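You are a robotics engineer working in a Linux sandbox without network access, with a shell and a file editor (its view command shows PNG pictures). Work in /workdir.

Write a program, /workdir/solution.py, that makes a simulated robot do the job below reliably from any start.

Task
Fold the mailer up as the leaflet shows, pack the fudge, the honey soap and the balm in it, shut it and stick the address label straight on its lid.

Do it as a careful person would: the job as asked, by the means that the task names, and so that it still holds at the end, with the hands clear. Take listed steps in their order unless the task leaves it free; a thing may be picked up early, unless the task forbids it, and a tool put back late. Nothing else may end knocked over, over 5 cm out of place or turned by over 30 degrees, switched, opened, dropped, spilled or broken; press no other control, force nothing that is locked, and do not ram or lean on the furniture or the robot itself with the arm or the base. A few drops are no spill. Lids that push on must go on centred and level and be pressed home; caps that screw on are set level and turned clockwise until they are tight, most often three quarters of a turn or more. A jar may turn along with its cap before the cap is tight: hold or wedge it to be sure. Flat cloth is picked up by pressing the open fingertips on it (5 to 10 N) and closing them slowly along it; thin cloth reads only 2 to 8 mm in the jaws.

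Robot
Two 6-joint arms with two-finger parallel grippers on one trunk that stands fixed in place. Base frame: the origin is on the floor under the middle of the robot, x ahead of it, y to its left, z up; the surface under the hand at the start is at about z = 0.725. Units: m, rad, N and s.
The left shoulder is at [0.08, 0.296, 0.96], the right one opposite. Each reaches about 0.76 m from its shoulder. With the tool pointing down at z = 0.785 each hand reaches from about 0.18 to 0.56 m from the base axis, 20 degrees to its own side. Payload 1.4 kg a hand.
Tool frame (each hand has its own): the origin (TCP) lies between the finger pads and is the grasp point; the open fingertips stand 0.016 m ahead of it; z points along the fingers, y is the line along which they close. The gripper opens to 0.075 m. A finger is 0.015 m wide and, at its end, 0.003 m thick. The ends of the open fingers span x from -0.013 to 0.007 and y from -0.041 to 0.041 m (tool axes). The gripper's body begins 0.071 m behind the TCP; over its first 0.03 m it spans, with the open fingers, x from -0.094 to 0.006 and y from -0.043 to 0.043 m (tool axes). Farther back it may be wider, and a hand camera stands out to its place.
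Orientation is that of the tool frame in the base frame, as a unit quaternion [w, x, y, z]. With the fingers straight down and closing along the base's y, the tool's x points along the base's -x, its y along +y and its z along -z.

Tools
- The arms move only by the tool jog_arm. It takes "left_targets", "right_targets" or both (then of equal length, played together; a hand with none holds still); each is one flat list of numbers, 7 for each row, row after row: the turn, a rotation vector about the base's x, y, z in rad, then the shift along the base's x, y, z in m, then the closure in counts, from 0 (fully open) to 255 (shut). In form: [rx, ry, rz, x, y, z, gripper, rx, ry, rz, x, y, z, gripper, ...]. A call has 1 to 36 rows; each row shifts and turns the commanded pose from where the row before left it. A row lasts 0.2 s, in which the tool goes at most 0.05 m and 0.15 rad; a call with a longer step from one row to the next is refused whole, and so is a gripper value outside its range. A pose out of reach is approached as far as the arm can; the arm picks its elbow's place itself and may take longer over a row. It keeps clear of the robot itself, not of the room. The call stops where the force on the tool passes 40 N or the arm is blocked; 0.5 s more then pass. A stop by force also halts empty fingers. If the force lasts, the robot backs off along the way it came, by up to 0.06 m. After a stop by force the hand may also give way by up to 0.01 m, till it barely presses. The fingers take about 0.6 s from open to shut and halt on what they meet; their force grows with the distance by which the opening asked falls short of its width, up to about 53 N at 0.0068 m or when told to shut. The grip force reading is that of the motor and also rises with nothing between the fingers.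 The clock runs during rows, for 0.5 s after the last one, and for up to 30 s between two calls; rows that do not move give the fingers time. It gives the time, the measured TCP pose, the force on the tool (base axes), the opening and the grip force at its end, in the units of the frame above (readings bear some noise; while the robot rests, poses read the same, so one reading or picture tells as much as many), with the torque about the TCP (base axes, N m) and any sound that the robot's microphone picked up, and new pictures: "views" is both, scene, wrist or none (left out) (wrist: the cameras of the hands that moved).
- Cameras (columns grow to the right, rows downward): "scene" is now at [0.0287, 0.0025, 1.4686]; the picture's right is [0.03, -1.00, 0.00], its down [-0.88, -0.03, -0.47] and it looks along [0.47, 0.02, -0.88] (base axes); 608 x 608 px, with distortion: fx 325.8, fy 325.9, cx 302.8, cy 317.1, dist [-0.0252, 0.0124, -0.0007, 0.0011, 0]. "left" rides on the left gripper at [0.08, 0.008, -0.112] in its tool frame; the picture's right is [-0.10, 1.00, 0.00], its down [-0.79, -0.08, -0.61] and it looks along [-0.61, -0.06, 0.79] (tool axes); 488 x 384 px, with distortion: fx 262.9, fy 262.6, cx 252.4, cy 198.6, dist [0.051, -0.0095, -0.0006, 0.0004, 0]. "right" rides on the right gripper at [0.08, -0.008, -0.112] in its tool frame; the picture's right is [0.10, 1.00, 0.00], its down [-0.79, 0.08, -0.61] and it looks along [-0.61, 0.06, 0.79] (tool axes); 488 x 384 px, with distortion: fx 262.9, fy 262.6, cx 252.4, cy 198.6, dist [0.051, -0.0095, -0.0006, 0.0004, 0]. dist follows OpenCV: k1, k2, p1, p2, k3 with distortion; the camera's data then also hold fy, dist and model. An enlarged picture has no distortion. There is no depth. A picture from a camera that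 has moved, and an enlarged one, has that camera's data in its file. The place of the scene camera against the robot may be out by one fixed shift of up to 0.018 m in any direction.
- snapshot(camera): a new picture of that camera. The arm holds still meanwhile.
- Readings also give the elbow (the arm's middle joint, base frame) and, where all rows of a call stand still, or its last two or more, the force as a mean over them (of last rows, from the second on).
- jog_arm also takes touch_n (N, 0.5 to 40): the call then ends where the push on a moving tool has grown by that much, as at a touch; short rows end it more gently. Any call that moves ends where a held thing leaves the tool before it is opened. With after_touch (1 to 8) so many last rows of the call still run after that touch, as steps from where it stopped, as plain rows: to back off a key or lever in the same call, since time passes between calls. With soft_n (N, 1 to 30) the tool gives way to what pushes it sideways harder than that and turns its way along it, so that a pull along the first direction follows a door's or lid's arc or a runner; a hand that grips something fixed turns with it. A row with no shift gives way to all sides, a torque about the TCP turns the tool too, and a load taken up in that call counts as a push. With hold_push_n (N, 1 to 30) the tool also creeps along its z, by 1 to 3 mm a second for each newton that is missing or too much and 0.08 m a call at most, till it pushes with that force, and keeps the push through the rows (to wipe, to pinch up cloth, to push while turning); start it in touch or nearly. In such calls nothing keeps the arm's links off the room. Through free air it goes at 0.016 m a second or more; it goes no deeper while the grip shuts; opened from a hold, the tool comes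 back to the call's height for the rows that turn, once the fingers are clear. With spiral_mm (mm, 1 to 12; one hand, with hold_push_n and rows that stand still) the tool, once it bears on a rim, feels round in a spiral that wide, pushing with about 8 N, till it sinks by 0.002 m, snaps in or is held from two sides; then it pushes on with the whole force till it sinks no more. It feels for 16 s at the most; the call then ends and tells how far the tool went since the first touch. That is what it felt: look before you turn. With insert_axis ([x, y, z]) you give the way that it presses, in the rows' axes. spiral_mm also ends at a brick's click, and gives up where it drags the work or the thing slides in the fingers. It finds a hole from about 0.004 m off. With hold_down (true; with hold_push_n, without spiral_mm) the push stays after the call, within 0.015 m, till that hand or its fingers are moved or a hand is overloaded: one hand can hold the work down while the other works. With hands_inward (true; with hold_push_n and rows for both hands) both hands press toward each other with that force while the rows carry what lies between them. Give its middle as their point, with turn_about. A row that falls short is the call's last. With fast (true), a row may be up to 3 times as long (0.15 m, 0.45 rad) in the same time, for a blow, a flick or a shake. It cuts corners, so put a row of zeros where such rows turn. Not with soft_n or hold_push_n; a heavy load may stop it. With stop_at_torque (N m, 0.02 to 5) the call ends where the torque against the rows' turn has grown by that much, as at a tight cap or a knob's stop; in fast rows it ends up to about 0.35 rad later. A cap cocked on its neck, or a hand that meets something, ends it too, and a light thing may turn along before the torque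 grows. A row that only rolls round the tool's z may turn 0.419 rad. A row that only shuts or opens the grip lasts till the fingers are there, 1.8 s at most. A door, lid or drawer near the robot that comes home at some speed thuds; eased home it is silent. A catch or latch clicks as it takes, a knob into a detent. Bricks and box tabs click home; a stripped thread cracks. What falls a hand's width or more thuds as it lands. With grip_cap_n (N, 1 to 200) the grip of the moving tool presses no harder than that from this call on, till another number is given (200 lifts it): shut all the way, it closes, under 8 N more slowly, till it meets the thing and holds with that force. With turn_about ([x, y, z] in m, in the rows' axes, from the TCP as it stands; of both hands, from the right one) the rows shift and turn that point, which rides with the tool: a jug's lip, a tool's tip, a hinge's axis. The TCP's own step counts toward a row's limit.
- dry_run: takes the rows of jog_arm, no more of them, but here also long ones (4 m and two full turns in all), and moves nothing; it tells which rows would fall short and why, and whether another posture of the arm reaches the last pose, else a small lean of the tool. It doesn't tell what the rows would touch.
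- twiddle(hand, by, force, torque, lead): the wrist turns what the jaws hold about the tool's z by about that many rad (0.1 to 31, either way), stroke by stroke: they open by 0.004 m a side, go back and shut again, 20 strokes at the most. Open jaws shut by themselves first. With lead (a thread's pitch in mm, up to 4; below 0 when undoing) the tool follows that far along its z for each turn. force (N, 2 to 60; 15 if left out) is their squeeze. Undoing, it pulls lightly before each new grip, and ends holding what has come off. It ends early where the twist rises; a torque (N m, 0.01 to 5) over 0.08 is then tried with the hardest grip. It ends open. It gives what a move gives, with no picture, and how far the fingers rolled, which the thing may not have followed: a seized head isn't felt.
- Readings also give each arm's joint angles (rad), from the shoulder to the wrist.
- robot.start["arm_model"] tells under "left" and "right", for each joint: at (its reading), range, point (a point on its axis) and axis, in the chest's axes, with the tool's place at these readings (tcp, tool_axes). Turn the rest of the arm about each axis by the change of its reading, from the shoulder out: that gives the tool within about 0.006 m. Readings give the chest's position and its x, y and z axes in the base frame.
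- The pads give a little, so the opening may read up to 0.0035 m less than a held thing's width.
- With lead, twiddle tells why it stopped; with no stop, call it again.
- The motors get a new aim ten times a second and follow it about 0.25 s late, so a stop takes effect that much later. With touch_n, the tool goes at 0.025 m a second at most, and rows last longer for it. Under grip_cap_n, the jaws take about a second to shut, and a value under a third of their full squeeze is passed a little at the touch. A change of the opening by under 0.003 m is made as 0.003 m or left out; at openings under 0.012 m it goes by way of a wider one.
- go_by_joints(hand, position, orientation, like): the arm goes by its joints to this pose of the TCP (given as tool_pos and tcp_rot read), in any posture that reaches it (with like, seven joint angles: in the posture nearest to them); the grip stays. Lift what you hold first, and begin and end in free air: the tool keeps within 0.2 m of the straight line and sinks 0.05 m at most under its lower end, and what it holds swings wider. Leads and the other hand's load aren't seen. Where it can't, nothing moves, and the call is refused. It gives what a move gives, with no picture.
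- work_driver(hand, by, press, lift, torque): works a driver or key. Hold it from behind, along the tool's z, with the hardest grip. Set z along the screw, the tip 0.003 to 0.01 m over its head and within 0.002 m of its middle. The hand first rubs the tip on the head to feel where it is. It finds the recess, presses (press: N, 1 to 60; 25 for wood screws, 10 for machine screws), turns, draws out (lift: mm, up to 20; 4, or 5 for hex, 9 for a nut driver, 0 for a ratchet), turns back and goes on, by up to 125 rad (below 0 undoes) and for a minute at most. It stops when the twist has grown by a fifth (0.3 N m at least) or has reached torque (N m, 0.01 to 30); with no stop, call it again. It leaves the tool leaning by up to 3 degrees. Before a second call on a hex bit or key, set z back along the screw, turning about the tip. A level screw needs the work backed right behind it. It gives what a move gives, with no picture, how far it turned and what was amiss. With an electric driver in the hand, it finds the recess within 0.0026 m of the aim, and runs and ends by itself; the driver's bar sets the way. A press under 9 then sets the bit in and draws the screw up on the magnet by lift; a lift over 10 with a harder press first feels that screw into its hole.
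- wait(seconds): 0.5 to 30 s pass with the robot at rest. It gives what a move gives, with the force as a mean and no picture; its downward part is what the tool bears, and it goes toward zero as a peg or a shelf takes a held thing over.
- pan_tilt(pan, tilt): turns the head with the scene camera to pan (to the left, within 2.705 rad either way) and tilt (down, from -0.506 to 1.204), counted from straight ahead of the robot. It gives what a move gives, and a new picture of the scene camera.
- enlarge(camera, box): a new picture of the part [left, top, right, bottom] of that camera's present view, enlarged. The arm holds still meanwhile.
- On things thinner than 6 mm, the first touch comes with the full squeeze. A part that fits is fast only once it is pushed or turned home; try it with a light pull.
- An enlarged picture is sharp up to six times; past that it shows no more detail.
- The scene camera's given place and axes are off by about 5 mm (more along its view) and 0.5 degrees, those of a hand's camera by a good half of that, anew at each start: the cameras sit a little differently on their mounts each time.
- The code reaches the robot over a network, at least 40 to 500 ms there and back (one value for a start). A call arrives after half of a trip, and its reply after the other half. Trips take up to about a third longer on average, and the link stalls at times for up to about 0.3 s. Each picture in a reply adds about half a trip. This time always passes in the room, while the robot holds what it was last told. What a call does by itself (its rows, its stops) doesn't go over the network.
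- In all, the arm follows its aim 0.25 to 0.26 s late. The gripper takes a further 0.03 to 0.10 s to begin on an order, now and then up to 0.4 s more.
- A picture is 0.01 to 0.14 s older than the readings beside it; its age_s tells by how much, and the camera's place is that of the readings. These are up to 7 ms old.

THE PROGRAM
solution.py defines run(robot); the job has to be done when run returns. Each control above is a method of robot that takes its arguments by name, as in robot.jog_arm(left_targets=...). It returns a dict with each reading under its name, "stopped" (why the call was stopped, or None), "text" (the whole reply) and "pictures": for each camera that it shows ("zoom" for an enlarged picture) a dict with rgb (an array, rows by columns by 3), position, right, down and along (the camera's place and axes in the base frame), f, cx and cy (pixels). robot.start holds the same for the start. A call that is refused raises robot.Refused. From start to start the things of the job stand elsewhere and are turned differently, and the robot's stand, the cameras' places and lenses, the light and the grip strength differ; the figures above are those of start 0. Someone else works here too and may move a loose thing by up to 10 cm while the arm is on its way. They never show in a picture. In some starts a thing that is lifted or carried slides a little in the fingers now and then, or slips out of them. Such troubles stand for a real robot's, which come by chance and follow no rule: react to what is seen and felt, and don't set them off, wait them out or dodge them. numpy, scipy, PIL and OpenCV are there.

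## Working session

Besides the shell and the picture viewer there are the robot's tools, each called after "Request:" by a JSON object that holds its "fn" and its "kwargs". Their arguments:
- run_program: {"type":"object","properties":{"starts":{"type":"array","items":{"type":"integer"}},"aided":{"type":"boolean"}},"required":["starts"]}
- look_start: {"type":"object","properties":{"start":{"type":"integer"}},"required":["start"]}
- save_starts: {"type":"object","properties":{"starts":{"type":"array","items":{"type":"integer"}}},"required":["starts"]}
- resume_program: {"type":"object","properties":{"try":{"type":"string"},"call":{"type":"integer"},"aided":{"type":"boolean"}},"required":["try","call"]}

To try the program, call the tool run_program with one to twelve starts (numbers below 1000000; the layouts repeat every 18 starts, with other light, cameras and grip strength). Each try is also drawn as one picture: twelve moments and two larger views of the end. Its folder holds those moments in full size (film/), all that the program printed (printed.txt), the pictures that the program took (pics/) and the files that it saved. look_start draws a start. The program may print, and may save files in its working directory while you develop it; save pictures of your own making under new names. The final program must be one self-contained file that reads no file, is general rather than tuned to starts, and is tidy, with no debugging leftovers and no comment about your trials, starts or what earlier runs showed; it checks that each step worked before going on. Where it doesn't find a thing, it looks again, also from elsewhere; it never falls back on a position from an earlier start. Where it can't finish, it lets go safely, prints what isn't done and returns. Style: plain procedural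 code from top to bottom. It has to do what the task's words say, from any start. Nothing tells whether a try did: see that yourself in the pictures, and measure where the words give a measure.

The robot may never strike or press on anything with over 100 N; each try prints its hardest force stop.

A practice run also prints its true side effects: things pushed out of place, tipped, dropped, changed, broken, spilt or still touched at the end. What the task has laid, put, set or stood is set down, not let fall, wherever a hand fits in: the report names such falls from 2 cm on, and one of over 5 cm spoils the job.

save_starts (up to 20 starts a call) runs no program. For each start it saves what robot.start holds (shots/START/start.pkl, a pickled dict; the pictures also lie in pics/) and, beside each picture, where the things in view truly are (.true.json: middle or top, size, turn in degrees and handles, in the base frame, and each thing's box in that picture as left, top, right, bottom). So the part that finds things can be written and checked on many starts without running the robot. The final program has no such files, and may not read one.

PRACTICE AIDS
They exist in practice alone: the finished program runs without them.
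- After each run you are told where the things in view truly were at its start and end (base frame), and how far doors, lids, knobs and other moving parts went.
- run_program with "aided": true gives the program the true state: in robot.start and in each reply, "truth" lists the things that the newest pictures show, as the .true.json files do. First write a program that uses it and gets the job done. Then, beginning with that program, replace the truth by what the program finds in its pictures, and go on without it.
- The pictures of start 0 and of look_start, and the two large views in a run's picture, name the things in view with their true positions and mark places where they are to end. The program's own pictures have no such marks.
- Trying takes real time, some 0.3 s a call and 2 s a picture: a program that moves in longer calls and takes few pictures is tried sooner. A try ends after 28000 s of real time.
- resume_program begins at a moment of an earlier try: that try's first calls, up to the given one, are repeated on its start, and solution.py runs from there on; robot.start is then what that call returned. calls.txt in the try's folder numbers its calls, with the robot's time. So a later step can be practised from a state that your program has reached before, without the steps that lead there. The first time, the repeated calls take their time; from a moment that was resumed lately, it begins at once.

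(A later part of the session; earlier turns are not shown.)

```bash
cd /workdir && cat src/60_handling.py src/95_job.py
```

```text
# ---------------------------------------------------------------- ways of handling card

FINGERS = np.array([(x, y * np.interp(h, (0, 15, 28, 42, 58), (3, 5, 8, 13, 19)), -h) for h in range(0, 60, 2) for y in (-1, 1)
                    for x in np.linspace(7, -4 - 0.97 * h, 8)])


def on(name, angle, point):
    """Where a point given on the flat blank lies in the mailer's frame, when its panel is folded by this angle."""
    return apply(panel_pose(name, {**S["angles"], name: angle}), point)


def from_side(side, p, behind, above, spin=0.0):
    """The hand reaching in to p from its own side, its wrist swung by these angles towards the lid and upwards."""
    sign = SIGN[side]
    return S["box"] @ hand(p, -sign * behind, 0, -sign * (90 - above)) @ turn(Z, sign * spin)


def touching(name, angle, point, T):
    """The shut hand, turned as T, with its tips at a point of a folded panel and backed off till it only touches the outside."""
    panel = S["box"] @ panel_pose(name, {**S["angles"], name: angle})
    T = pose(T, apply(panel, (*point, CARD / 2)))
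    p = apply(inv(panel) @ T, FINGERS)
    outline = PANELS[name][3].astype(np.float32)
    over = np.array([cv2.pointPolygonTest(outline, (float(u), float(v)), False) >= 0 for u, v, _ in p])
    return shift(-panel[:3, 2] * np.max(p[over, 2])) @ T


def reached(side, T):
    q, short = solve(S[side], T, joints(side))
    expect(short < 8, f"the {side} hand cannot reach {np.round(T[:3, 3])}")
    return q


def expect_grip(side, width, slack, what):
    if S["robot"]:
        expect(abs(opening(side) - width) < slack, f"the {side} hand does not hold the {what} (it is {opening(side):.1f} mm open)")


def lead(side, T, width=None, steady=False, **options):
    """Goes to a pose against a load, ahead of it by as much as the soft joints are now behind.

    With steady, the other hand, which holds the mailer, makes up for what it has given way.
    """
    other = OTHER[side]
    paths = {side: [(reached(side, T) + S[side]["aim"] - joints(side), S[side]["width"] if width is None else width)]}
    if steady:
        paths[other] = [S[other]["aim"] + S["steady"]["joints"] - joints(other)]
    move(paths, **{"speed": 80, **options})


def relax(side, *path):
    """Takes the load off both hands after a steadied push."""
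    move({side: path, OTHER[side]: [S["steady"]["aim"]] * len(path)}, speed=60)


def loaded(side, T, push, point=(0, 0, 0)):
    """Joint aims that make the soft arm rest at T while a point of the hand pushes with this force (N)."""
    q = reached(side, T)
    now, points, axes = chain(S[side], q)
    return q + np.cross(axes, (apply(now, point) - points) / 1e3) @ push / STIFFNESS


def bear_down(side, spot, load, aside=0.0):
    """From a place without load just above a spot, presses down on it with about this force, and with another aside."""
    if not S["robot"]:
        return go(side, spot)
    free = force(side)[2]
    go(side, loaded(side, up(-load / 12, spot), aside - 0.8 * load * Z), speed=40, settle=2)
    for _ in range(4):
        missing = load - (force(side)[2] - free)
        if abs(missing) < 1.5 + 0.1 * load:
            break
        go(side, up(-np.clip(missing / 4, -2, 3), aim(side)), speed=20, settle=2)


def hold(side, spot, load, aside=0.0):
    """Presses the shut fingers on a spot of the mailer, which follows them as far as they slide."""
    travel({side: up(80, spot)}, 0.0)
    go(side, up(6, spot), settle=1)
    bear_down(side, spot, load, aside)
    S["box"] = shift((tip(side) - spot)[:3, 3] * (1, 1, 0)) @ S["box"]


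def ease_off(*sides, rise=60):
    """Lets the arms' springs relax and lifts the hands."""
    move({side: [up(2, tip(side)), up(10, tip(side))] for side in sides}, speed=50)
    move({side: [up(rise, aim(side))] for side in sides}, speed=200)


def drag(goal, spots):
    """Slides the mailer over the table under the fingertips, set down at these spots (u, v, yaw and pitch of a left hand)."""
    spots = {side: S["box"] @ hand((u, SIGN[side] * v, CARD), SIGN[side] * yaw, pitch) for side, (u, v, yaw, pitch) in spots.items()}
    travel({side: up(90, spot) for side, spot in spots.items()}, 0.0)
    move({side: [up(6, spot)] for side, spot in spots.items()}, settle=1)
    for side, spot in spots.items():
        bear_down(side, spot, 9)
    ends = {side: goal @ inv(S["box"]) @ tip(side) for side in spots}
    for _ in range(3 if S["robot"] else 1):
        move({side: [shift((end - tip(side))[:3, 3] * (1, 1, 0)) @ aim(side)] for side, end in ends.items()}, speed=60, settle=1)
    ease_off(*spots)
    S["box"] = blend(S["box"], goal, 0.85)


def bring(goal):
    """Drags the mailer to a place, round whatever stands in its way."""
    def sweep(via):
        for A, B in ((S["box"], via), (via, goal)):
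            for s in (0.2, 0.4, 0.6, 0.8):
                mind(blend(A, B, s))

    yaws = (-90, -75) if S["angles"] else (0, -45, -90, 45)
    choices = list(itertools.product((-5,) if S["angles"] else (30, -30), (125, 175, 70), yaws, (14, 0, 30)))
    for _ in range(6):
        far, angle = gap(S["box"], goal)
        if far < 8 and angle < 3:
            return
        vias = [goal] + [via for via in (pose(goal, S["box"][:3, 3]), pose(S["box"], goal[:3, 3])) if angle > 8 and far > 20]
        via, spots = min(vias, key=lambda via: rehearse(lambda: sweep(via))[0] + 10 * (via is not goal)), {}
        for side in SIDES:
            spots[side] = least_cramped(choices, lambda spot: drag(via, {**spots, side: spot}))
        print("  drag", spots, via is goal, rehearse(lambda: sweep(via))[0], rehearse(lambda: drag(via, spots))[0])  #D
        drag(via, spots)
        park(*SIDES)
        look_at_mailer()
        show(); truth()  #D
    raise Failed("the mailer did not slide where it should")


def take_handle(side):
    """Pinches the raised front wall, stands it upright and holds the mailer down by it."""
    def grip(angle):
        return S["box"] @ turn(Y, angle - 90, (-56.5, 0, CARD / 2)) @ hand((-56.5, SIGN[side] * 38, 27), -SIGN[side] * 90, 33)

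    G = grip(S["angles"]["front"])
    travel({side: up(40, G @ shift(0, 0, -45))}, 36.0)
    go(side, G @ shift(0, 0, -45), G, speed=100, settle=1)
    go(side, 0.0, settle=3, grip_cap_n=200)
    expect_grip(side, 4, 3, "front wall")
    go(side, grip(90), speed=40, settle=1)
    S["angles"]["front"] = 90.0
    bear_down(side, grip(90), 10)
    look_at_mailer()
    S["handle"] = inv(S["box"]) @ tip(side)
    st("handle", side); show()  #D


def pinch_side_wall(side, pitch):
    G = S["box"] @ hand((-33, SIGN[side] * 88.5, 42) if pitch > 20 else (-22, SIGN[side] * 88.5, 34), 0, pitch)
    travel({side: up(100, G)}, 34.0)
    go(side, G, speed=100, settle=1)
    go(side, 0.0, settle=3, grip_cap_n=25)
    expect_grip(side, 9.5, 3.5, "side wall")
    return G


def take_side_wall(side, pitch):
    """Holds the mailer down by a finished side wall."""
    bear_down(side, pinch_side_wall(side, pitch), 12)
    look_at_mailer()
    S["handle"] = inv(S["box"]) @ tip(side)
    S["steady"] = {"joints": joints(side), "aim": S[side]["aim"]}
    st("wall", side); show()  #D


def leave_handle(side):
    go(side, tip(side), speed=40)
    go(side, 28.0, settle=1, grip_cap_n=200)
    go(side, aim(side) @ shift(0, 0, -70), speed=150)
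    park(side)
    look_at_mailer()


def carry_tray(side, pitch, goal):
    G = pinch_side_wall(side, pitch)
    end = goal @ inv(S["box"]) @ G
    go(side, up(8, G), up(8, end), end, speed=80, settle=1)
    S["box"] = goal
    leave_handle(side)


def arrange(steps, usual):
    """Moves the tray by a side wall to where the steps are less cramped, if that is worth while."""
    goal = best_place(steps, usual)
    for _ in range(2):
        if rehearse(steps, box=S["box"])[0] > rehearse(steps, box=goal)[0] + 3:
            ways = list(itertools.product(SIDES, (30, 22) if "tuck" in S["firm"] else (30, 8)))
            carry_tray(*least_cramped(ways, lambda way: carry_tray(*way, goal)), goal)
            show(); truth()  #D


def retreat():
    """Lets go gently and takes both hands away. A good that is still held goes back where it came from."""
    if S["left"]["load"] and opening("left") > 40:
        go("left", pose(tip("left"), (*tip("left")[:2, 3], TABLE + 110)))
        travel({"left": up(40, S["picked"])})
        go("left", S["picked"], speed=60, settle=1)
    S["left"]["load"] = []
    away = [side for side in SIDES if gap(tip(side), park_pose(side))[0] > 30]
    for side in away:
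        go(side, tip(side), speed=40)
        go(side, min(OPEN, opening(side) + 18) if opening(side) > 0.2 else 0.0, grip_cap_n=200, settle=1)
        q = solve(S[side], aim(side) @ shift(0, 0, -35))[0]
        go(side, q, solve(S[side], up(60, true_tip(S[side], q)), q)[0], speed=80)
    park(*SIDES)


# ---------------------------------------------------------------- the job

def back_wall_steps():
    if S["angles"].get("back", 0) < 25:
        bend_wing()
        lift_lid()
    else:
        hold_floor()
    raise_back_wall()


def right_ear_steps():
    take_handle("left")
    for wall in ("front", "back"):
        fold_ear("right", wall)
    park("right")
    leave_handle("left")


def left_side_steps():
    take_handle("right")
    for wall in ("front", "back"):
        fold_ear("left", wall)
    straighten_back_wall("left")
    raise_side("left")
    roll_side("left")


def right_side_steps():
    take_side_wall("left", 8)
    raise_side("right")
    roll_side("right")
    S["firm"] |= {"front", "back"}
    S["angles"].update(front=90.0, back=90.0)


def tray_steps():
    raise_front_wall()
    right_ear_steps()
    left_side_steps()
    right_side_steps()


def tuck_steps():
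    take_side_wall("left", 30)
    fold_tuck("right")
    leave_handle("left")


def wing_steps(side):
    take_side_wall(OTHER[side], 30)
    fold_wing(side)
    leave_handle(OTHER[side])


def lid_steps():
    hold_by_rim("left")
    shut_lid("right")


def get_ready():
    """Chooses where to fold, clears that room and drags the blank there."""
    goods = {name: S["things"].pop(name) for name in GOODS}
    first = best_place(back_wall_steps, vec(315, -14, 3))
    second = best_place(tray_steps, vec(375, 11, 0), angles={"back": 80.0, "lid": -25.0, "left wing": 28.0})
    S["things"].update(goods)
    S["places"], far = (first, second), gap(S["box"], first)[0]
    S["sweep"] = cKDTree(np.vstack([mailer_points(blend(A, B, s), {}) for A, B in ((S["box"], first), (first, second)) for s in (0.25, 0.5, 0.75, 1)]))
    for name in sorted(GOODS, key=lambda name: -S["seen"][name][1, 3]):
        if in_the_way(S["things"][name]):
            set_aside(name)
    bring(first)
    if far > 60:
        for side in SIDES:
            calibrate(side, VIEWS[1::2])


def arranged(steps, *usual):
    arrange(steps, vec(*usual))
    steps()


JOB = [
    ("calibrate", lambda: [calibrate(side, VIEWS) for side in SIDES]),
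    ("ready", get_ready),
    ("back", back_wall_steps),
    ("second", lambda: bring(S["places"][1])),
    ("front", raise_front_wall),
    ("rears", right_ear_steps),
    ("lside", left_side_steps),
    ("rside", right_side_steps),
    ("topack", lambda: arrange(over_tray, vec(392, 15, 0))),
    ("fudge", lambda: pack("fudge")),
    ("soap", lambda: pack("soap")),
    ("balm", lambda: pack("balm")),
    ("tuck", lambda: arranged(tuck_steps, 392, 12, 0)),
    ("rwing", lambda: arranged(lambda: wing_steps("right"), 356, 42, 0)),
    ("lwing", lambda: arranged(lambda: wing_steps("left"), 368, -18, 0)),
    ("shut", lambda: arranged(lid_steps, 368, -18, 0)),
    ("label", lambda: lay_label(take_label())),
]
```

```bash
cd /workdir && cat src/70_fold.py
```

```text
# ---------------------------------------------------------------- folding

def wing_stroke():
    """The shut fingertips slide over the table against the left wing's edge, push on it and lift it."""
    def pusher(angle, w, push=0.0, short=0.0):
        a, before = np.radians((angle, start))
        T = S["box"] @ hand((186, 84 + short + 54 * np.cos(a), w + 54 * (np.sin(a) - np.sin(before))), 0, 5, -12)
        return loaded("left", T, -push * S["box"][:3, 1]) if push else T

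    start = max(0.0, S["angles"].get("left wing", 0.0))
    travel({"left": pusher(start, 70, short=8)}, 0.0)
    go("left", pusher(start, 6, short=8), settle=1)
    bear_down("left", pusher(start, 0, short=8), 6)
    w = apply(inv(S["box"]), aim("left")[:3, 3])[2]
    go("left", *[pusher(start, w + rise, push) for push, rise in ((1, 3), (3.5, 3), (3.5, 3), (3.5, -1), (13, 0))], speed=25, settle=1)
    st("in", "left")  #D
    go("left", *[pusher(start, w + rise, 13) for rise in (2, 4, 6)],
       *[pusher(start + (72 - start) * s, w + 6, push) for s, push in zip(np.arange(1, 9) / 8, (13, 13, 13, 13, 10, 7, 5, 4))], speed=30)
    pause(3)
    st("bent", "left")  #D
    go("left", pusher(50, w + 20, short=10), pusher(0, 110, short=30), speed=100)


def bend_wing():
    """Bends the left wing up from the flat blank, so that it can be pinched."""
    hold("right", S["box"] @ hand((160, -10, CARD), 40, 32), 25, 5 * S["box"][:3, 1])
    for _ in range(5):
        wing_stroke()
        S["angles"]["left wing"] = S["angles"].get("left wing", 0.0) + (20 if S["robot"] else 35)
        look_at_mailer(**{"left wing": 30})
        show()  #D
        if S["angles"]["left wing"] > 28:
            break
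    ease_off("right")
    park(*SIDES)
    look_at_mailer()
    show(); truth()  #D
    expect(S["angles"]["left wing"] > 18, "the wing did not bend")


def hold_floor():
    hold("right", S["box"] @ hand((-32, -5, CARD), 90, 17, -17), 22)


def lift_lid():
    """Pinches the bent wing and swings lid and back wall up by it."""
    def grip(back, lid, wing):
        flat = hand((184, 116, CARD / 2), 0, 0, -90)
        return S["box"] @ panel_pose("left wing", {"back": back, "lid": lid, "left wing": wing}) @ flat

    wing = S["angles"]["left wing"]
    travel({"left": grip(0, 0, wing) @ shift(0, 0, -70)}, 22.0)
    go("left", grip(0, 0, wing), speed=100, settle=1)
    st("around", "left", "right")  #D
    go("left", 0.0, settle=3, grip_cap_n=200)
    expect_grip("left", 4, 3, "wing")
    hold_floor()
    st("pinched", "left")  #D
    for angles in ((15, 0, wing), (35, 0, 35), (55, -5, 25), (72, -15, 15), (88, -27, 5)):
        lead("left", grip(*angles))
        st(angles, "left", "right")  #D
    pause(2)
    go("left", grip(70, -15, 10), grip(50, -5, 15), speed=100)
    go("left", 30.0, settle=1)
    go("left", aim("left") @ shift(0, 0, -50))
    S["angles"].update({"back": 48.0, "lid": -5.0, "left wing": 15.0})
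    look_at_mailer({"back": 0.1, "lid": 0.1}, back=15, lid=10)
    show(); truth()  #D
    expect(S["angles"]["back"] > 25, "the back wall did not lift")


def raise_back_wall():
    """Pushes the half-raised back wall far over from outside, so that it springs back to about upright."""
    def pusher(angle, r, v, behind, above):
        return from_side("left", on("back", angle, (56.5 + r, v, -5)), behind, above)

    now = S["angles"]["back"] - 6
    go("left", (pusher(now, 70, 165, 12, 18), 0.0), pusher(now, 70, 74, 12, 18), settle=1)
    st("behind", "left")  #D
    for angle, r, behind, above in ((70, 60, 12, 18), (88, 55, 10, 20), (102, 53, 10, 25), (114, 52, 10, 30), (126, 52, 8, 35),
                                    (137, 52, 6, 38), (146, 52, 4, 40), (154, 52, 4, 40), (156, 52, 4, 40)):
        lead("left", pusher(angle, r, 74, behind, above))
        st(angle, "left")  #D
    pause(6)
    go("left", *[pusher(angle, 53, v, 10, above) for angle, v, above in ((110, 74, 30), (75, 74, 18), (75, 170, 18))], speed=80)
    ease_off("right")
    go("left", up(100, aim("left")))
    park(*SIDES)
    S["angles"].update(back=80.0, lid=-25.0)
    look_at_mailer({"back": 50.0, "lid": -10.0}, back=10, lid=20)
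    show(); truth()  #D
    expect(S["angles"]["back"] > 64, "the back wall does not stand")


def raise_front_wall():
    """Rocks the mailer back by its lid, sets a fingertip under the front wall and pushes that far over."""
    def rocker(angle):
        a, b = apply(turn(Y, angle, (57, 0, 0)) @ panel_pose("lid", S["angles"]), [(119, 20, 4.5), (229, 20, 4.5)])
        return S["box"] @ hand(a + (b - a) * (126 - a[0]) / (b[0] - a[0]), -45, 30)

    def pusher(u, w, lean):
        return S["box"] @ hand((u, -25, w), 90, 10, -lean)

    def pushing(angle):
        lean = np.interp(angle, (20, 70, 150), (22, 30, 48))
        face = np.radians(lean - 8)
        u, _, w = on("front", angle, (-103.5, 0, -3))
        if angle < 70:
            u, _, w = on("front", angle, (-118.7, 0, 0)) + 18 * vec(np.sin(face), 0, -np.cos(face)) - 4.5 * X
        return pusher(u, max(w, 5), lean)

    travel({"right": pusher(-140, 60, 12), "left": shift(-30, 0, 30) @ rocker(0)}, 0.0)
    go("left", rocker(-2), settle=1)
    for angle in (8, 16, 22, 27):
        lead("left", rocker(angle), speed=50, settle=1)
    mind(S["box"] @ turn(Y, 27, (57, 0, 0)))
    go("right", pusher(-135, 14, 15), pusher(-104, 8, 22), speed=80, settle=1)
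    bear_down("right", pusher(-104, 0, 22), 5)
    st("under", "right", "left")  #D
    go("left", shift(-30, 0, 70) @ aim("left"), speed=60)
    spot = S["box"] @ hand((10, -15, CARD), -90, 22)
    travel({"left": up(100, spot)})
    go("left", up(22, spot), up(12, spot), speed=80, settle=1)
    bear_down("left", spot, 22)
    S["angles"].update(front=20.0, back=S["angles"]["back"] - 8)
    look_at_mailer(front=15)
    st("held", "right", "left"); show()  #D
    for angle in (30, 42, 55, 72, 88, 102, 115, 127, 137, 145, 150, 152):
        lead("right", pushing(angle))
        st(angle, "right")  #D
    pause(6)
    go("right", pushing(120), pushing(90), pushing(72), shift(-15, 0, 80) @ pushing(72), speed=80)
    ease_off("left")
    park(*SIDES)
    S["angles"]["front"] = 82.0
    look_at_mailer({"front": 0.1}, {"front": 40.0})
    show(); truth()  #D
    expect(S["angles"]["front"] > 60, "the front wall does not stand")


EAR_WAYS = {  # the ear's angle, then yaw, pitch and roll of the left hand that pushes it
    "front": ((-15, -85, 30, 15), (10, -70, 40, 5), (40, -45, 45, -10), (70, -20, 40, -25), (95, 0, 30, -35), (120, 0, 22, -42),
              (138, 0, 18, -45), (153, 0, 15, -45)),
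    "back": ((-25, -10, 20, -45), (10, -20, 35, -35), (40, -30, 45, -30), (70, -30, 45, -30), (95, -30, 45, -30), (120, -30, 45, -30),
             (138, -30, 45, -30), (153, -30, 45, -30))}


def fold_ear(side, wall):
    """Pushes an ear far in with the fingertips, so that it springs back to a right angle."""
    name, sign = f"{side} {wall} ear", SIGN[side]
    point = (-86 if wall == "front" else 86, sign * 130)
    way = [touching(name, angle, point, S["box"] @ hand((0, 0, 0), sign * yaw, pitch, sign * roll))
           for angle, yaw, pitch, roll in EAR_WAYS[wall]]
    outside = shift(S["box"][:3, 1] * sign * 30) @ way[0]
    travel({side: up(70, outside)}, 0.0)
    go(side, outside, way[0], speed=100, settle=1)
    for T in way[1:]:
        lead(side, T)
    pause(4)
    st("ear", side)  #D
    go(side, way[5], way[4], way[3], up(70, way[3]), speed=100)
    S["angles"][name] = 88.0


def straighten_back_wall(side):
    """Nudges the back wall upright, where its crease's friction holds it."""
    def pusher(angle, v=74):
        return from_side(side, on("back", angle, (103, SIGN[side] * v, -5)), -10, 20)

    travel({side: up(40, pusher(58, 170))}, 0.0)
    go(side, pusher(58, 150), pusher(58), speed=100, settle=1)
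    for angle in (78, 90, 93):
        lead(side, pusher(angle), settle=1)
    go(side, pusher(72), pusher(72, 170), up(80, pusher(72, 170)), speed=100)
    S["angles"]["back"] = 82.0


def straddling(side, outer, top, inner, r, low, u, pitch):
    """The open hand with one fingertip on the outer wall and one on the inner wall, folded by these angles; also its opening."""
    sign, angles = SIGN[side], {"left outer": outer, "left top": top, "left inner": inner}
    a = apply(panel_pose("left inner", angles), (0, 163.1 + r, -0.5))[1:]
    b = apply(panel_pose("left outer", angles), (0, 93.4 + low, -0.5))[1:]
    (v, w), (dv, dw) = (a + b) / 2, a - b
    lean = 90 - np.degrees(np.arctan2(-dv, dw))
    return S["box"] @ shift(u, sign * v, w) @ turn(X, -sign * lean) @ hand((0, 0, 0), 0, pitch), np.clip(np.hypot(dv, dw), 13, OPEN)


def raise_side(side):
    """Tilts the mailer by its front wall, sets the fingertips under the side wall and stands that up."""
    sign, other = SIGN[side], OTHER[side]

    def tilted(angle):
        return turn(X, sign * angle, (0, -sign * 93, 0))

    def under(tilt, angle, above, r=112, below=0):
        a = np.radians(angle)
        p = apply(tilted(tilt), (-15, sign * (93.4 + r * np.cos(a)), 1.5 + r * np.sin(a))) - below * Z
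        return from_side(side, p, -8, above)

    go(other, tip(other), S["box"] @ tilted(24) @ S["handle"], speed=50, settle=1)
    st("tilted", other)  #D
    travel({side: up(60, under(24, 0, 22, 170, 25))}, 0.0)
    go(side, under(24, 0, 22, 170, 25), under(24, 0, 22, 112, 25), under(24, 0, 20, 112, 8), speed=100, settle=1)
    st("under", side); photo("under")  #D
    move({other: [S["box"] @ tilted(12) @ S["handle"], up(2, S["box"] @ S["handle"])],
          side: [under(12, 28, 18), under(0, 55, 16)]}, speed=40, settle=1)
    bear_down(other, S["box"] @ S["handle"], 12)
    st("lowered", side, other)  #D
    for angle in (62, 72):
        lead(side, under(0, angle, 15))
    S["angles"].update({f"{side} outer": 67.0, f"{side} top": 7.0, f"{side} inner": 7.0})
    look_at_mailer()
    st("raised", side, other); show()  #D


def roll_side(side):
    """Rolls the inner wall over the ears between the two fingertips, then presses the wall down till its tabs click."""
    clicks = S["clicks"]
    for state in ((88, 20, 16, 44, 38, -10, 10), (91, 42, 20, 46, 40, 5, 22), (91, 55, 38, 46, 34, 18, 33), (91, 68, 50, 46, 28, 28, 42),
                  (91, 78, 66, 46, 25, 33, 47), (91, 77, 86, 46, 22, 33, 49), (90, 72, 102, 46, 21, 31, 51)):
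        lead(side, *straddling(side, *state), speed=60, settle=1)
        st(state[:3], side)  #D
    leave_handle(OTHER[side])
    if S["robot"]:
        press_home(side, clicks)
    go(side, 50.0, settle=1)
    go(side, aim(side) @ shift(0, 0, -60), up(60, aim(side) @ shift(0, 0, -70)), speed=100)
    park(side)
    S["angles"].update({f"{side} {name}": 90.0 for name in ("outer", "top", "inner")}, front=88.0, back=88.0)
    look_at_mailer()
    show(); truth(); print("clicks", S["clicks"] - clicks)  #D
    expect(S["clicks"] > clicks or not S["robot"], f"the {side} tabs did not click home")
    S["firm"] |= {f"{side} {name}" for name in ("outer", "top", "inner", "front ear", "back ear")}


def press_home(side, clicks):
    """Leans the palm on the rolled wall's top, and squeezes and frees the wall by turns till its tabs are home in their slots."""
    def lean(load):
        nonlocal depth
        while force(side)[2] - free < load and force(side)[2] < 33 and depth < 30:
            depth += 1.5
            go(side, up(-depth, true_tip(S[side], loaded(side, spot, -min(depth, 14) * Z, (6, 0, -75)))), speed=20, settle=1)
            st(depth, side)  #D

    go(side, tip(side), speed=30)
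    go(side, 0.0, grip_cap_n=10, settle=4)
    st("squeezed", side)  #D
    spot, free, depth = tip(side), force(side)[2], 0.0
    for cap in (10, 25, 50, 6, 50):
        go(side, 0.0, grip_cap_n=cap, settle=4)
        st(("squeezed", cap), side)  #D
        lean(18)
        go(side, 18.0, grip_cap_n=200, settle=2)
        st("freed", side)  #D
        lean(27)
        if S["clicks"] > clicks:
            break
    pause(2)
    st("home", side)  #D
    go(side, up(3, tip(side)), speed=30)


def across(p, pitch, side, outward=33):
    """The hand at p with one finger ahead of the other, leaning towards the robot."""
    return S["box"] @ shift(p) @ turn(Y, -pitch) @ turn(X, -SIGN[side] * outward) @ hand((0, 0, 0), SIGN[side] * -90)


def on_lid(name, point, **angles):
    return apply(panel_pose(name, {**S["angles"], **angles}), point)


def fold_tuck(side):
    """Pinches the tuck flap and bends it forward, then pushes it on past a right angle with one finger."""
    def at(lid, tuck, r, w=CARD / 2):
        return on_lid("tuck", (228.6 + r, SIGN[side] * 35, w), lid=lid, tuck=tuck)

    def pushing(lid, tuck):
        return across(at(lid, tuck, 46, 0), 50, side) @ shift(0, -SIGN[side] * 20, 0)

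    back, lid, tuck = (S["angles"].get(name, 0.0) for name in ("back", "lid", "tuck"))
    G = across(at(lid, tuck, 32), max(15.0, back + lid + tuck - 90), side)
    travel({side: G @ shift(0, 0, -60)}, 60.0)
    go(side, G, speed=100, settle=1)
    st("around", side)  #D
    go(side, 0.0, settle=3, grip_cap_n=200)
    expect_grip(side, 5, 4, "tuck flap")
    st("pinched", side)  #D
    for lid, tuck in ((-26, 45), (-26, 65), (-28, 88)):
        lead(side, across(at(lid, tuck, 35), back + lid + tuck - 90, side))
        st(tuck, side)  #D
    go(side, (across(at(-26, 80, 35, -4), 50, side) @ shift(0, -SIGN[side] * 20, 0), 40.0), pushing(-22, 74), speed=60)
    st("open", side)  #D
    for tuck in (90, 104, 116, 124):
        lead(side, pushing(-20, tuck), settle=1)
        st(tuck, side)  #D
    pause(4)
    go(side, pushing(-20, 95), pushing(-20, 65), pushing(-20, 65) @ shift(0, 0, -60), speed=80)
    park(side)
    S["angles"].update(lid=-20.0, tuck=78.0)
    S["firm"].add("tuck")
    look_at_mailer(lid=15)
    show(); truth()  #D


def fold_wing(side):
    """One finger pushes the wing round, the other ends behind the lid, and they squeeze it far over."""
    sign = SIGN[side]

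    def funnel(angle, ahead, above, lid, slack=0.0):
        a, b = np.radians((angle, ahead))
        v, n = 39 * np.cos(a) + 2 * np.sin(a), 39 * np.sin(a) - 2 * np.cos(a)
        width = 56.0 if angle < 100 else slack + (n + 1.5) * np.cos(b) - (v - 1.5) * np.sin(b)
        T = S["box"] @ panel_pose("lid", {**S["angles"], "lid": lid}) @ shift(179, sign * (82.1 + v), CARD / 2 + n)
        return T @ turn(X, sign * ahead) @ hand((0, 0, 0), -sign * above, 0, -sign * 90) @ shift(0, sign * width / 2, 0), float(width)

    behind = funnel(-30, 25, 38, S["angles"]["lid"])[0]
    travel({side: up(40, behind @ shift(0, 0, -60))}, 56.0)
    go(side, behind @ shift(0, 0, -60), behind, speed=100, settle=1)
    st("behind", side)  #D
    for state in ((15, 25, 38, -10), (40, 25, 35, -6), (65, 25, 30, -6), (90, 22, 20, -11), (112, 14, 12, -13, 13), (130, 8, 6, -13, 4),
                  (145, 5, 6, -13), (158, 5, 6, -13), (162, 5, 6, -13)):
        lead(side, *funnel(*state), steady=True, settle=1)
        st(state, side)  #D
    expect_grip(side, 19, 4, "wing against the lid")
    pause(4)
    relax(side, funnel(130, 8, 6, -13, 5), funnel(105, 16, 12, -13, 13), funnel(80, 25, 25, -13))
    go(side, up(40, aim(side) @ shift(0, 0, -70)))
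    park(side)
    S["angles"].update({f"{side} wing": 93.0, "lid": -15.0})
    look_at_mailer({f"{side} wing": 30.0}, {f"{side} wing": 60.0}, lid=15)
    show(); truth()  #D
    expect(S["angles"][f"{side} wing"] > 82, f"the {side} wing is not folded")
```

```bash
cd /workdir && cat src/78_pack.py src/80_shut.py src/90_label.py
```

```text
# ---------------------------------------------------------------- the goods

GOODS = {  # length and width; across the mailer, where it comes down and where it ends; its lean and yaw there; the hand's pitches
    "fudge": (90, 48, -46, -46, -12, 0, (30, 26, 34)), "soap": (70, 45, 15, 15, 0, 0, (30, 26, 34)), "balm": (49, 49, 53, 46.5, 0, -90, (12, 5))}


def gripping(T, pitch):
    return T @ hand((0, 0, 7), 0, pitch)


def best_grasp(name, pitches):
    """How comfortable the left hand's best grasp across a good is, the good's pose facing that way, and the hand's pitch."""
    T, found = S["seen"][name], []
    tree = cKDTree(np.vstack([mailer_points(S["box"], S["angles"]), *(points for other, points in S["things"].items() if other != name)]))
    for (k, pitch), yaw in itertools.product(enumerate(pitches), range(0, 360, 30 if name == "balm" else 180)):
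        G = gripping(T @ turn(Z, yaw), pitch)
        qs = [posture("left", P) for P in (G, G @ shift(0, 0, -60), up(45, G))]
        if all(q is not None for q in qs):
            found.append((min(15, *(min(ease("left", q), room("left", q, OPEN, tree) + 5) for q in qs)) - 0.5 * k, T @ turn(Z, yaw), pitch))
    return max(found, key=lambda grasp: grasp[0], default=(-100, T, 0))


def pick_up(name, pitches):
    """Grips a good gently and lifts it a little. Gives the hand's pitch."""
    length, width = GOODS[name][:2]
    for _ in range(3):
        comfort, T, pitch = best_grasp(name, pitches)
        expect(comfort > -3, f"the {name} is out of reach")
        travel({"left": gripping(T, pitch) @ shift(0, 0, -60)}, OPEN)
        quality, seen = fit_thing(snapshot("left"), name, T, (4, 2, 1, 0.4))
        print("   hover", name, round(quality, 2), (inv(T) @ seen)[:3, 3], round(gap(T, seen)[1]), "pitch", pitch, "comfort", round(comfort))  #D
        if quality > 0.45 and gap(T, seen)[0] < 15:
            break
        park("left")
        if gap(shift(find(name)[:3, 3]), shift(T[:3, 3]))[0] < 4:
            seen = T
            travel({"left": gripping(T, pitch) @ shift(0, 0, -60)}, OPEN)
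            break
    S["picked"] = G = gripping(up(np.clip(TABLE - seen[2, 3], -6, 6) / 2, seen), pitch)
    go("left", G, speed=100, settle=1)
    go("left", width + 12.0)
    go("left", 0.0, grip_cap_n=6, settle=4)
    expect_grip("left", width - 0.5, 3.5, name)
    del S["things"][name]
    S["left"]["load"] = [(*apply(inv(gripping(np.eye(4), pitch)), (x * (length - width) / 2, 0, 9)), width / 2 + 3) for x in (-1, 1)]
    go("left", up(45, G), speed=100, settle=1)
    expect_grip("left", width - 0.5, 3.5, name)
    return pitch


def let_go(name):
    expect_grip("left", GOODS[name][1] - 0.5, 3.5, name)
    S["left"]["load"] = []
    go("left", GOODS[name][1] + 4.0, grip_cap_n=200, settle=1)


def in_the_way(points):
    """Whether these points lie where the mailer is to slide or to be folded."""
    return S["sweep"].query(points)[0].min() < 25 or any(
        -170 < u < 310 and v < 255 for place in S["places"] for u, v, _ in apply(inv(place), points[::3]))


def set_aside(name):
    """Moves a good to the nearest free place from which it is easily packed."""
    length, width = GOODS[name][:2]
    others = cKDTree(np.vstack([points for other, points in S["things"].items() if other != name]))
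    pitch = best_grasp(name, (20, 10, 30, 0, 40, 50))[2]
    spots = sorted(itertools.product(range(240, 600, 30), range(270, 620, 30)), key=lambda p: np.linalg.norm(p - S["seen"][name][:2, 3]))
    for (x, y), yaw in itertools.product(spots, (0, 30, -30, 60)):
        T = lying(x, y, yaw)
        points = block(T, length, width, 18)
        if (on_top((x, y)) > 75 and others.query(points)[0].min() > 45 and not in_the_way(points)
                and min(leeway("left", gripping(up(h, T), p)) for p in (pitch, GOODS[name][6][0]) for h in (0, 60)) > 10):
            break
    else:
        raise Failed(f"there is no free place for the {name}")
    G = gripping(T, pick_up(name, (pitch,)))
    travel({"left": up(45, G)})
    go("left", up(1, G), speed=60, settle=1)
    let_go(name)
    go("left", (G @ shift(0, 0, -60), OPEN))
    S["seen"][name], S["things"][name] = T, points
    print("   aside", name, (x, y), yaw)  #D


def packed(name, v, w):
    """The pose of a good in the mailer, this far to the left and this high above the floor."""
    _, width, _, _, lean, yaw, _ = GOODS[name]
    return S["box"] @ shift(6, v, CARD + w + width / 2 * np.sin(np.radians(abs(lean)))) @ turn(X, lean) @ turn(Z, yaw)


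def over_tray():
    for name, (_, _, start, _, _, _, pitches) in GOODS.items():
        travel({"left": gripping(packed(name, start, 95), pitches[0])}, 48.0)
        go("left", gripping(packed(name, start, 2), pitches[0]))


def seen_inside(name, v):
    """Where (u, v) in the mailer a good lies that should be about this far to the left."""
    view, tint = close_up(apply(S["box"], [(u, v, 30) for u in (-60, 60) for v in (-95, 95)])), THINGS[name][0]
    colour(view, tint)
    cv2.fillConvexPoly(view[tint], cv2.convexHull(project(view, corners("front", S["box"], S["angles"])).astype(np.int32)), np.nan)
    quality, T = fit_thing(view, name, S["box"] @ shift(4, v, CARD), (6, 4, 2, 1, 0.4))
    print("   inside", name, round(quality, 2), (inv(S["box"]) @ T)[:2, 3], round(heading(inv(S["box"]) @ T)))  #D
    expect(quality > 0.33, f"the {name} is not seen in its place")
    return apply(inv(S["box"]), T[:3, 3])[:2]


def set_down(name, held):
    """Slides the held good to its place on the floor and leaves it there."""
    end = GOODS[name][3]
    lead("left", packed(name, end, 2) @ held, speed=30, settle=1)
    st("down", "left")  #D
    let_go(name)
    go("left", aim("left") @ shift(0, 0, -20), packed(name, end, 95) @ held, speed=80)


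def close_up_to_fudge():
    """Pushes the soap against the fudge, which leaves room for the balm."""
    def pusher(v, w):
        return S["box"] @ hand((5, v, CARD + w), 0, 30)

    go("left", (pusher(50, 95), 0.0), pusher(50, 8), speed=100, settle=1)
    lead("left", pusher(50, 8), settle=1)
    for _ in range(2):
        lead("left", pusher(27.5, 8), speed=40, settle=1)
    go("left", pusher(40, 10), pusher(40, 95), speed=100)


def put_right(name):
    """Looks where a packed good lies, and shifts it if a wing or the tuck flap would come down on it."""
    length, width, _, end, _, _, pitches = GOODS[name]
    held = gripping(np.eye(4), pitches[0])
    for tries in range(3):
        park("left")
        look_at_mailer()
        u, v = seen_inside(name, 0 if name == "soap" else end)
        goods(name)  #D
        if name == "soap" or (u - length / 2 > -47 and abs(end) - 5 < abs(v) < 74.5 - width / 2):
            return
        expect(tries < 2, f"the {name} lies in the lid's way")
        there = shift((u - 5) * S["box"][:3, 0]) @ packed(name, v, 0) @ held
        travel({"left": up(95, there)}, width + 10.0)
        go("left", up(25, there), speed=80, settle=1)
        lead("left", there, speed=50, settle=1)
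        go("left", 0.0, grip_cap_n=6, settle=4)
        set_down(name, held)


def pack(name):
    """Sets a good down in its place in the mailer, after a look at how it sits in the hand."""
    _, width, start, _, _, _, pitches = GOODS[name]
    find(name)
    if best_grasp(name, pitches)[0] < 3:
        set_aside(name)
    held = gripping(np.eye(4), pick_up(name, pitches))
    travel({"left": packed(name, start, 95) @ held})
    expect_grip("left", width - 0.5, 3.5, name)
    if name != "balm":
        quality, seen = fit_thing(snapshot("left"), name, tip("left") @ inv(held), (4, 2, 1, 0.4))
        along, _, rise = (held @ inv(tip("left")) @ seen)[:3, 3]
        print("   in hand", name, round(quality, 2), (held @ inv(tip("left")) @ seen)[:3, 3]); goods("held")  #D
        held = shift(-along, 0, -np.clip(rise, -3, 3) / 2) @ held if quality > 0.4 else held
    go("left", packed(name, start, 80) @ held, packed(name, start, 30) @ held, speed=80, settle=1)
    for w in (30, 2):
        lead("left", packed(name, start, w) @ held, speed=40, settle=1)
    set_down(name, held)
    if name == "soap":
        close_up_to_fudge()
    put_right(name)


# ---------------------------------------------------------------- shutting

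def hold_by_rim(side):
    """Holds the mailer down by the top of a side wall, clear of the lid's way."""
    spot = from_side(side, (-10, SIGN[side] * 89, 68), -8, 52)
    travel({side: up(60, spot)}, 0.0)
    go(side, up(5, spot), settle=1)
    lead(side, up(5, spot), settle=1)
    bear_down(side, spot, 10)
    st("rim", side)  #D


def shut_lid(side):
    """One finger draws the lid forward; the other bends the tuck flap in, so that it goes down behind the front wall."""
    def outside(name, lid, tuck, r):
        return on_lid(name, (228.6 + r, SIGN[side] * 8, 0), back=90, lid=lid, tuck=tuck)

    def drawing(lid, lean, width=OPEN, back=31):
        along = vec(-np.sin(np.radians(lean)), 0, np.cos(np.radians(lean)))
        p = outside("lid", lid, 0, -back) if lid > lean else outside("lid", lid, 0, 2) - (back + 2) * along
        return across(p, lean, side, 18) @ shift(0, -SIGN[side] * width / 2, 0), width

    def squeezing(lid, tuck):
        du, _, dw = outside("lid", lid, tuck, -31) - outside("tuck", lid, tuck, 28)
        return drawing(lid, np.degrees(np.arctan2(dw, du)), float(np.hypot(du, dw)))

    behind = drawing(S["angles"]["lid"] - 7, 15, back=20)[0]
    travel({side: up(70, behind)}, OPEN)
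    go(side, behind, speed=100, settle=1)
    st("behind", side)  #D
    for state in ((0, 15, OPEN, 28), (15, 10), (28, 3), (40, -6), (48, -12), (48, -10, 62.0)):
        lead(side, *drawing(*state), settle=1)
        st(state, side)  #D
    for state in ((50, 80), (51, 92)):
        lead(side, *squeezing(*state), settle=1)
        st(state, side)  #D
    ease_off(OTHER[side])
    for state in ((52, 103), (54, 114), (62, 116), (71, 112)):
        lead(side, *squeezing(*state), settle=1)
        st(state, side)  #D
    for state in ((73, 18, 43.0), (76, 12, 48.0), (83, 8, 50.0), (90, 5, 50.0), (92, 5, 50.0)):
        lead(side, *drawing(*state), settle=1)
        st(state, side)  #D
    pause(8)
    st("held", side)  #D
    ease_off(side)
    S["angles"].update(back=90.0, lid=90.0, tuck=90.0)
    park(*SIDES)
    look_at_mailer({"lid": 60.0}, {"lid": 20.0}, {"lid": -15.0}, lid=10)
    show(); truth()  #D
    expect(S["angles"]["lid"] > 83, "the lid is not shut")


# ---------------------------------------------------------------- the label

LABEL_WAYS = [(swing, flip) for flip, swings in ((-1, (-30, -15, 0, -45, 15)), (1, (30, 45, 15, 60, 0))) for swing in swings]


def label_spot():
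    return S["box"] @ shift(0, -18, 65.7)


def pinching(label, way, tilt, bent):
    """The fingers round the label's free end, tilted by one angle while that end is bent up by another."""
    swing, flip = way
    end = apply(turn(Y, bent, (-16, 0, 0)), (-42.5, 0, 0))
    return label @ shift(end) @ turn(Y, tilt) @ shift(12, 0, 0) @ turn(Z, swing) @ turn(X, 90 * flip) @ hand((0, 0, 0), 0, 90)


def lowest_tilt(label, way):
    for tilt in range(15, 61, 5):
        G = pinching(label, way, tilt, 0)
        if all(leeway("right", T) > 4 for T in (G, up(55, G), shift(-28 * label[:3, 0]) @ G)):
            return tilt
    return 200


def take_label():
    """Pinches the end that stands out from the feeder and peels the label off. Gives the way it is held."""
    for _ in range(3):
        label = up(75, find("label"))
        way, tilt = min(((way, lowest_tilt(label, way)) for way in LABEL_WAYS), key=lambda w: w[1] + lowest_tilt(label_spot(), w[0]))
        expect(tilt < 90, "the label is out of reach")
        width = 2 * (12 * np.tan(np.radians(tilt)) + 6)
        travel({"right": up(50, shift(-28 * label[:3, 0]) @ pinching(label, way, tilt, 0))}, width)
        view = snapshot("right")
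        quality, seen = fit_thing(view, "label", up(-75, label), (2, 1, 0.4))
        print("   hover label", round(quality, 2), (inv(label) @ up(75, seen))[:3, 3], way, tilt, lowest_tilt(label_spot(), way)); cv2.imwrite("label_hover.png", view["rgb"][..., ::-1].astype(np.uint8))  #D
        break
    G = pinching(label, way, tilt, 0)
    go("right", shift(-28 * label[:3, 0]) @ G, G, speed=60, settle=1)
    lead("right", G, settle=1)
    lab("around")  #D
    go("right", *[(pinching(label, way, tilt, tilt * s), width * (1 - s)) for s in (0.25, 0.5, 0.75, 1)], settle=3, grip_cap_n=200)
    go("right", up(55, pinching(label, way, tilt, tilt)), speed=40, settle=1)
    lab("lifted")  #D
    return way


def lay_label(way):
    """Lays the label on the lid, far end first. The left hand pins it while the right one lets go, then presses it on all over."""
    def holding(slope, height):
        return spot @ shift(42.5, 0, height) @ turn(Y, slope) @ shift(-58.5, 0, 0) @ turn(Y, -slope) @ shift(16, 0, 0) @ pinching(np.eye(4), way, tilt, tilt)

    spot = label_spot()
    tilt = lowest_tilt(spot, way)
    droop = tilt + 7
    travel({"right": holding(droop, 20)})
    lead("right", holding(droop, 6), settle=1)
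    lab("above")  #D
    go("right", *[holding(s, 0) for s in np.linspace(droop, 1, 5)], speed=25, settle=1)
    hold("left", spot @ hand((15, 5, 0), -60, 25), 8)
    lab("pinned")  #D
    go("right", 8.0, settle=2)
    go("right", shift(-25 * spot[:3, 0]) @ aim("right"), speed=20, settle=1)
    go("right", up(60, shift(-10 * spot[:3, 0]) @ aim("right")))
    park("right")
    ease_off("left", rise=5)
    lab("left")  #D
    for u, v in ((12, 0), (-12, 0), (-12, 20), (12, 20), (12, -20), (-12, -20)):
        dab = spot @ hand((u, v, 0), -90, 15)
        go("left", (up(14, dab), 42.0), up(4, dab), settle=1)
        bear_down("left", dab, 10)
        go("left", up(2, tip("left")), up(14, tip("left")), speed=60)
    go("left", up(60, aim("left")))
    park("left")
    lab("pressed")  #D
```

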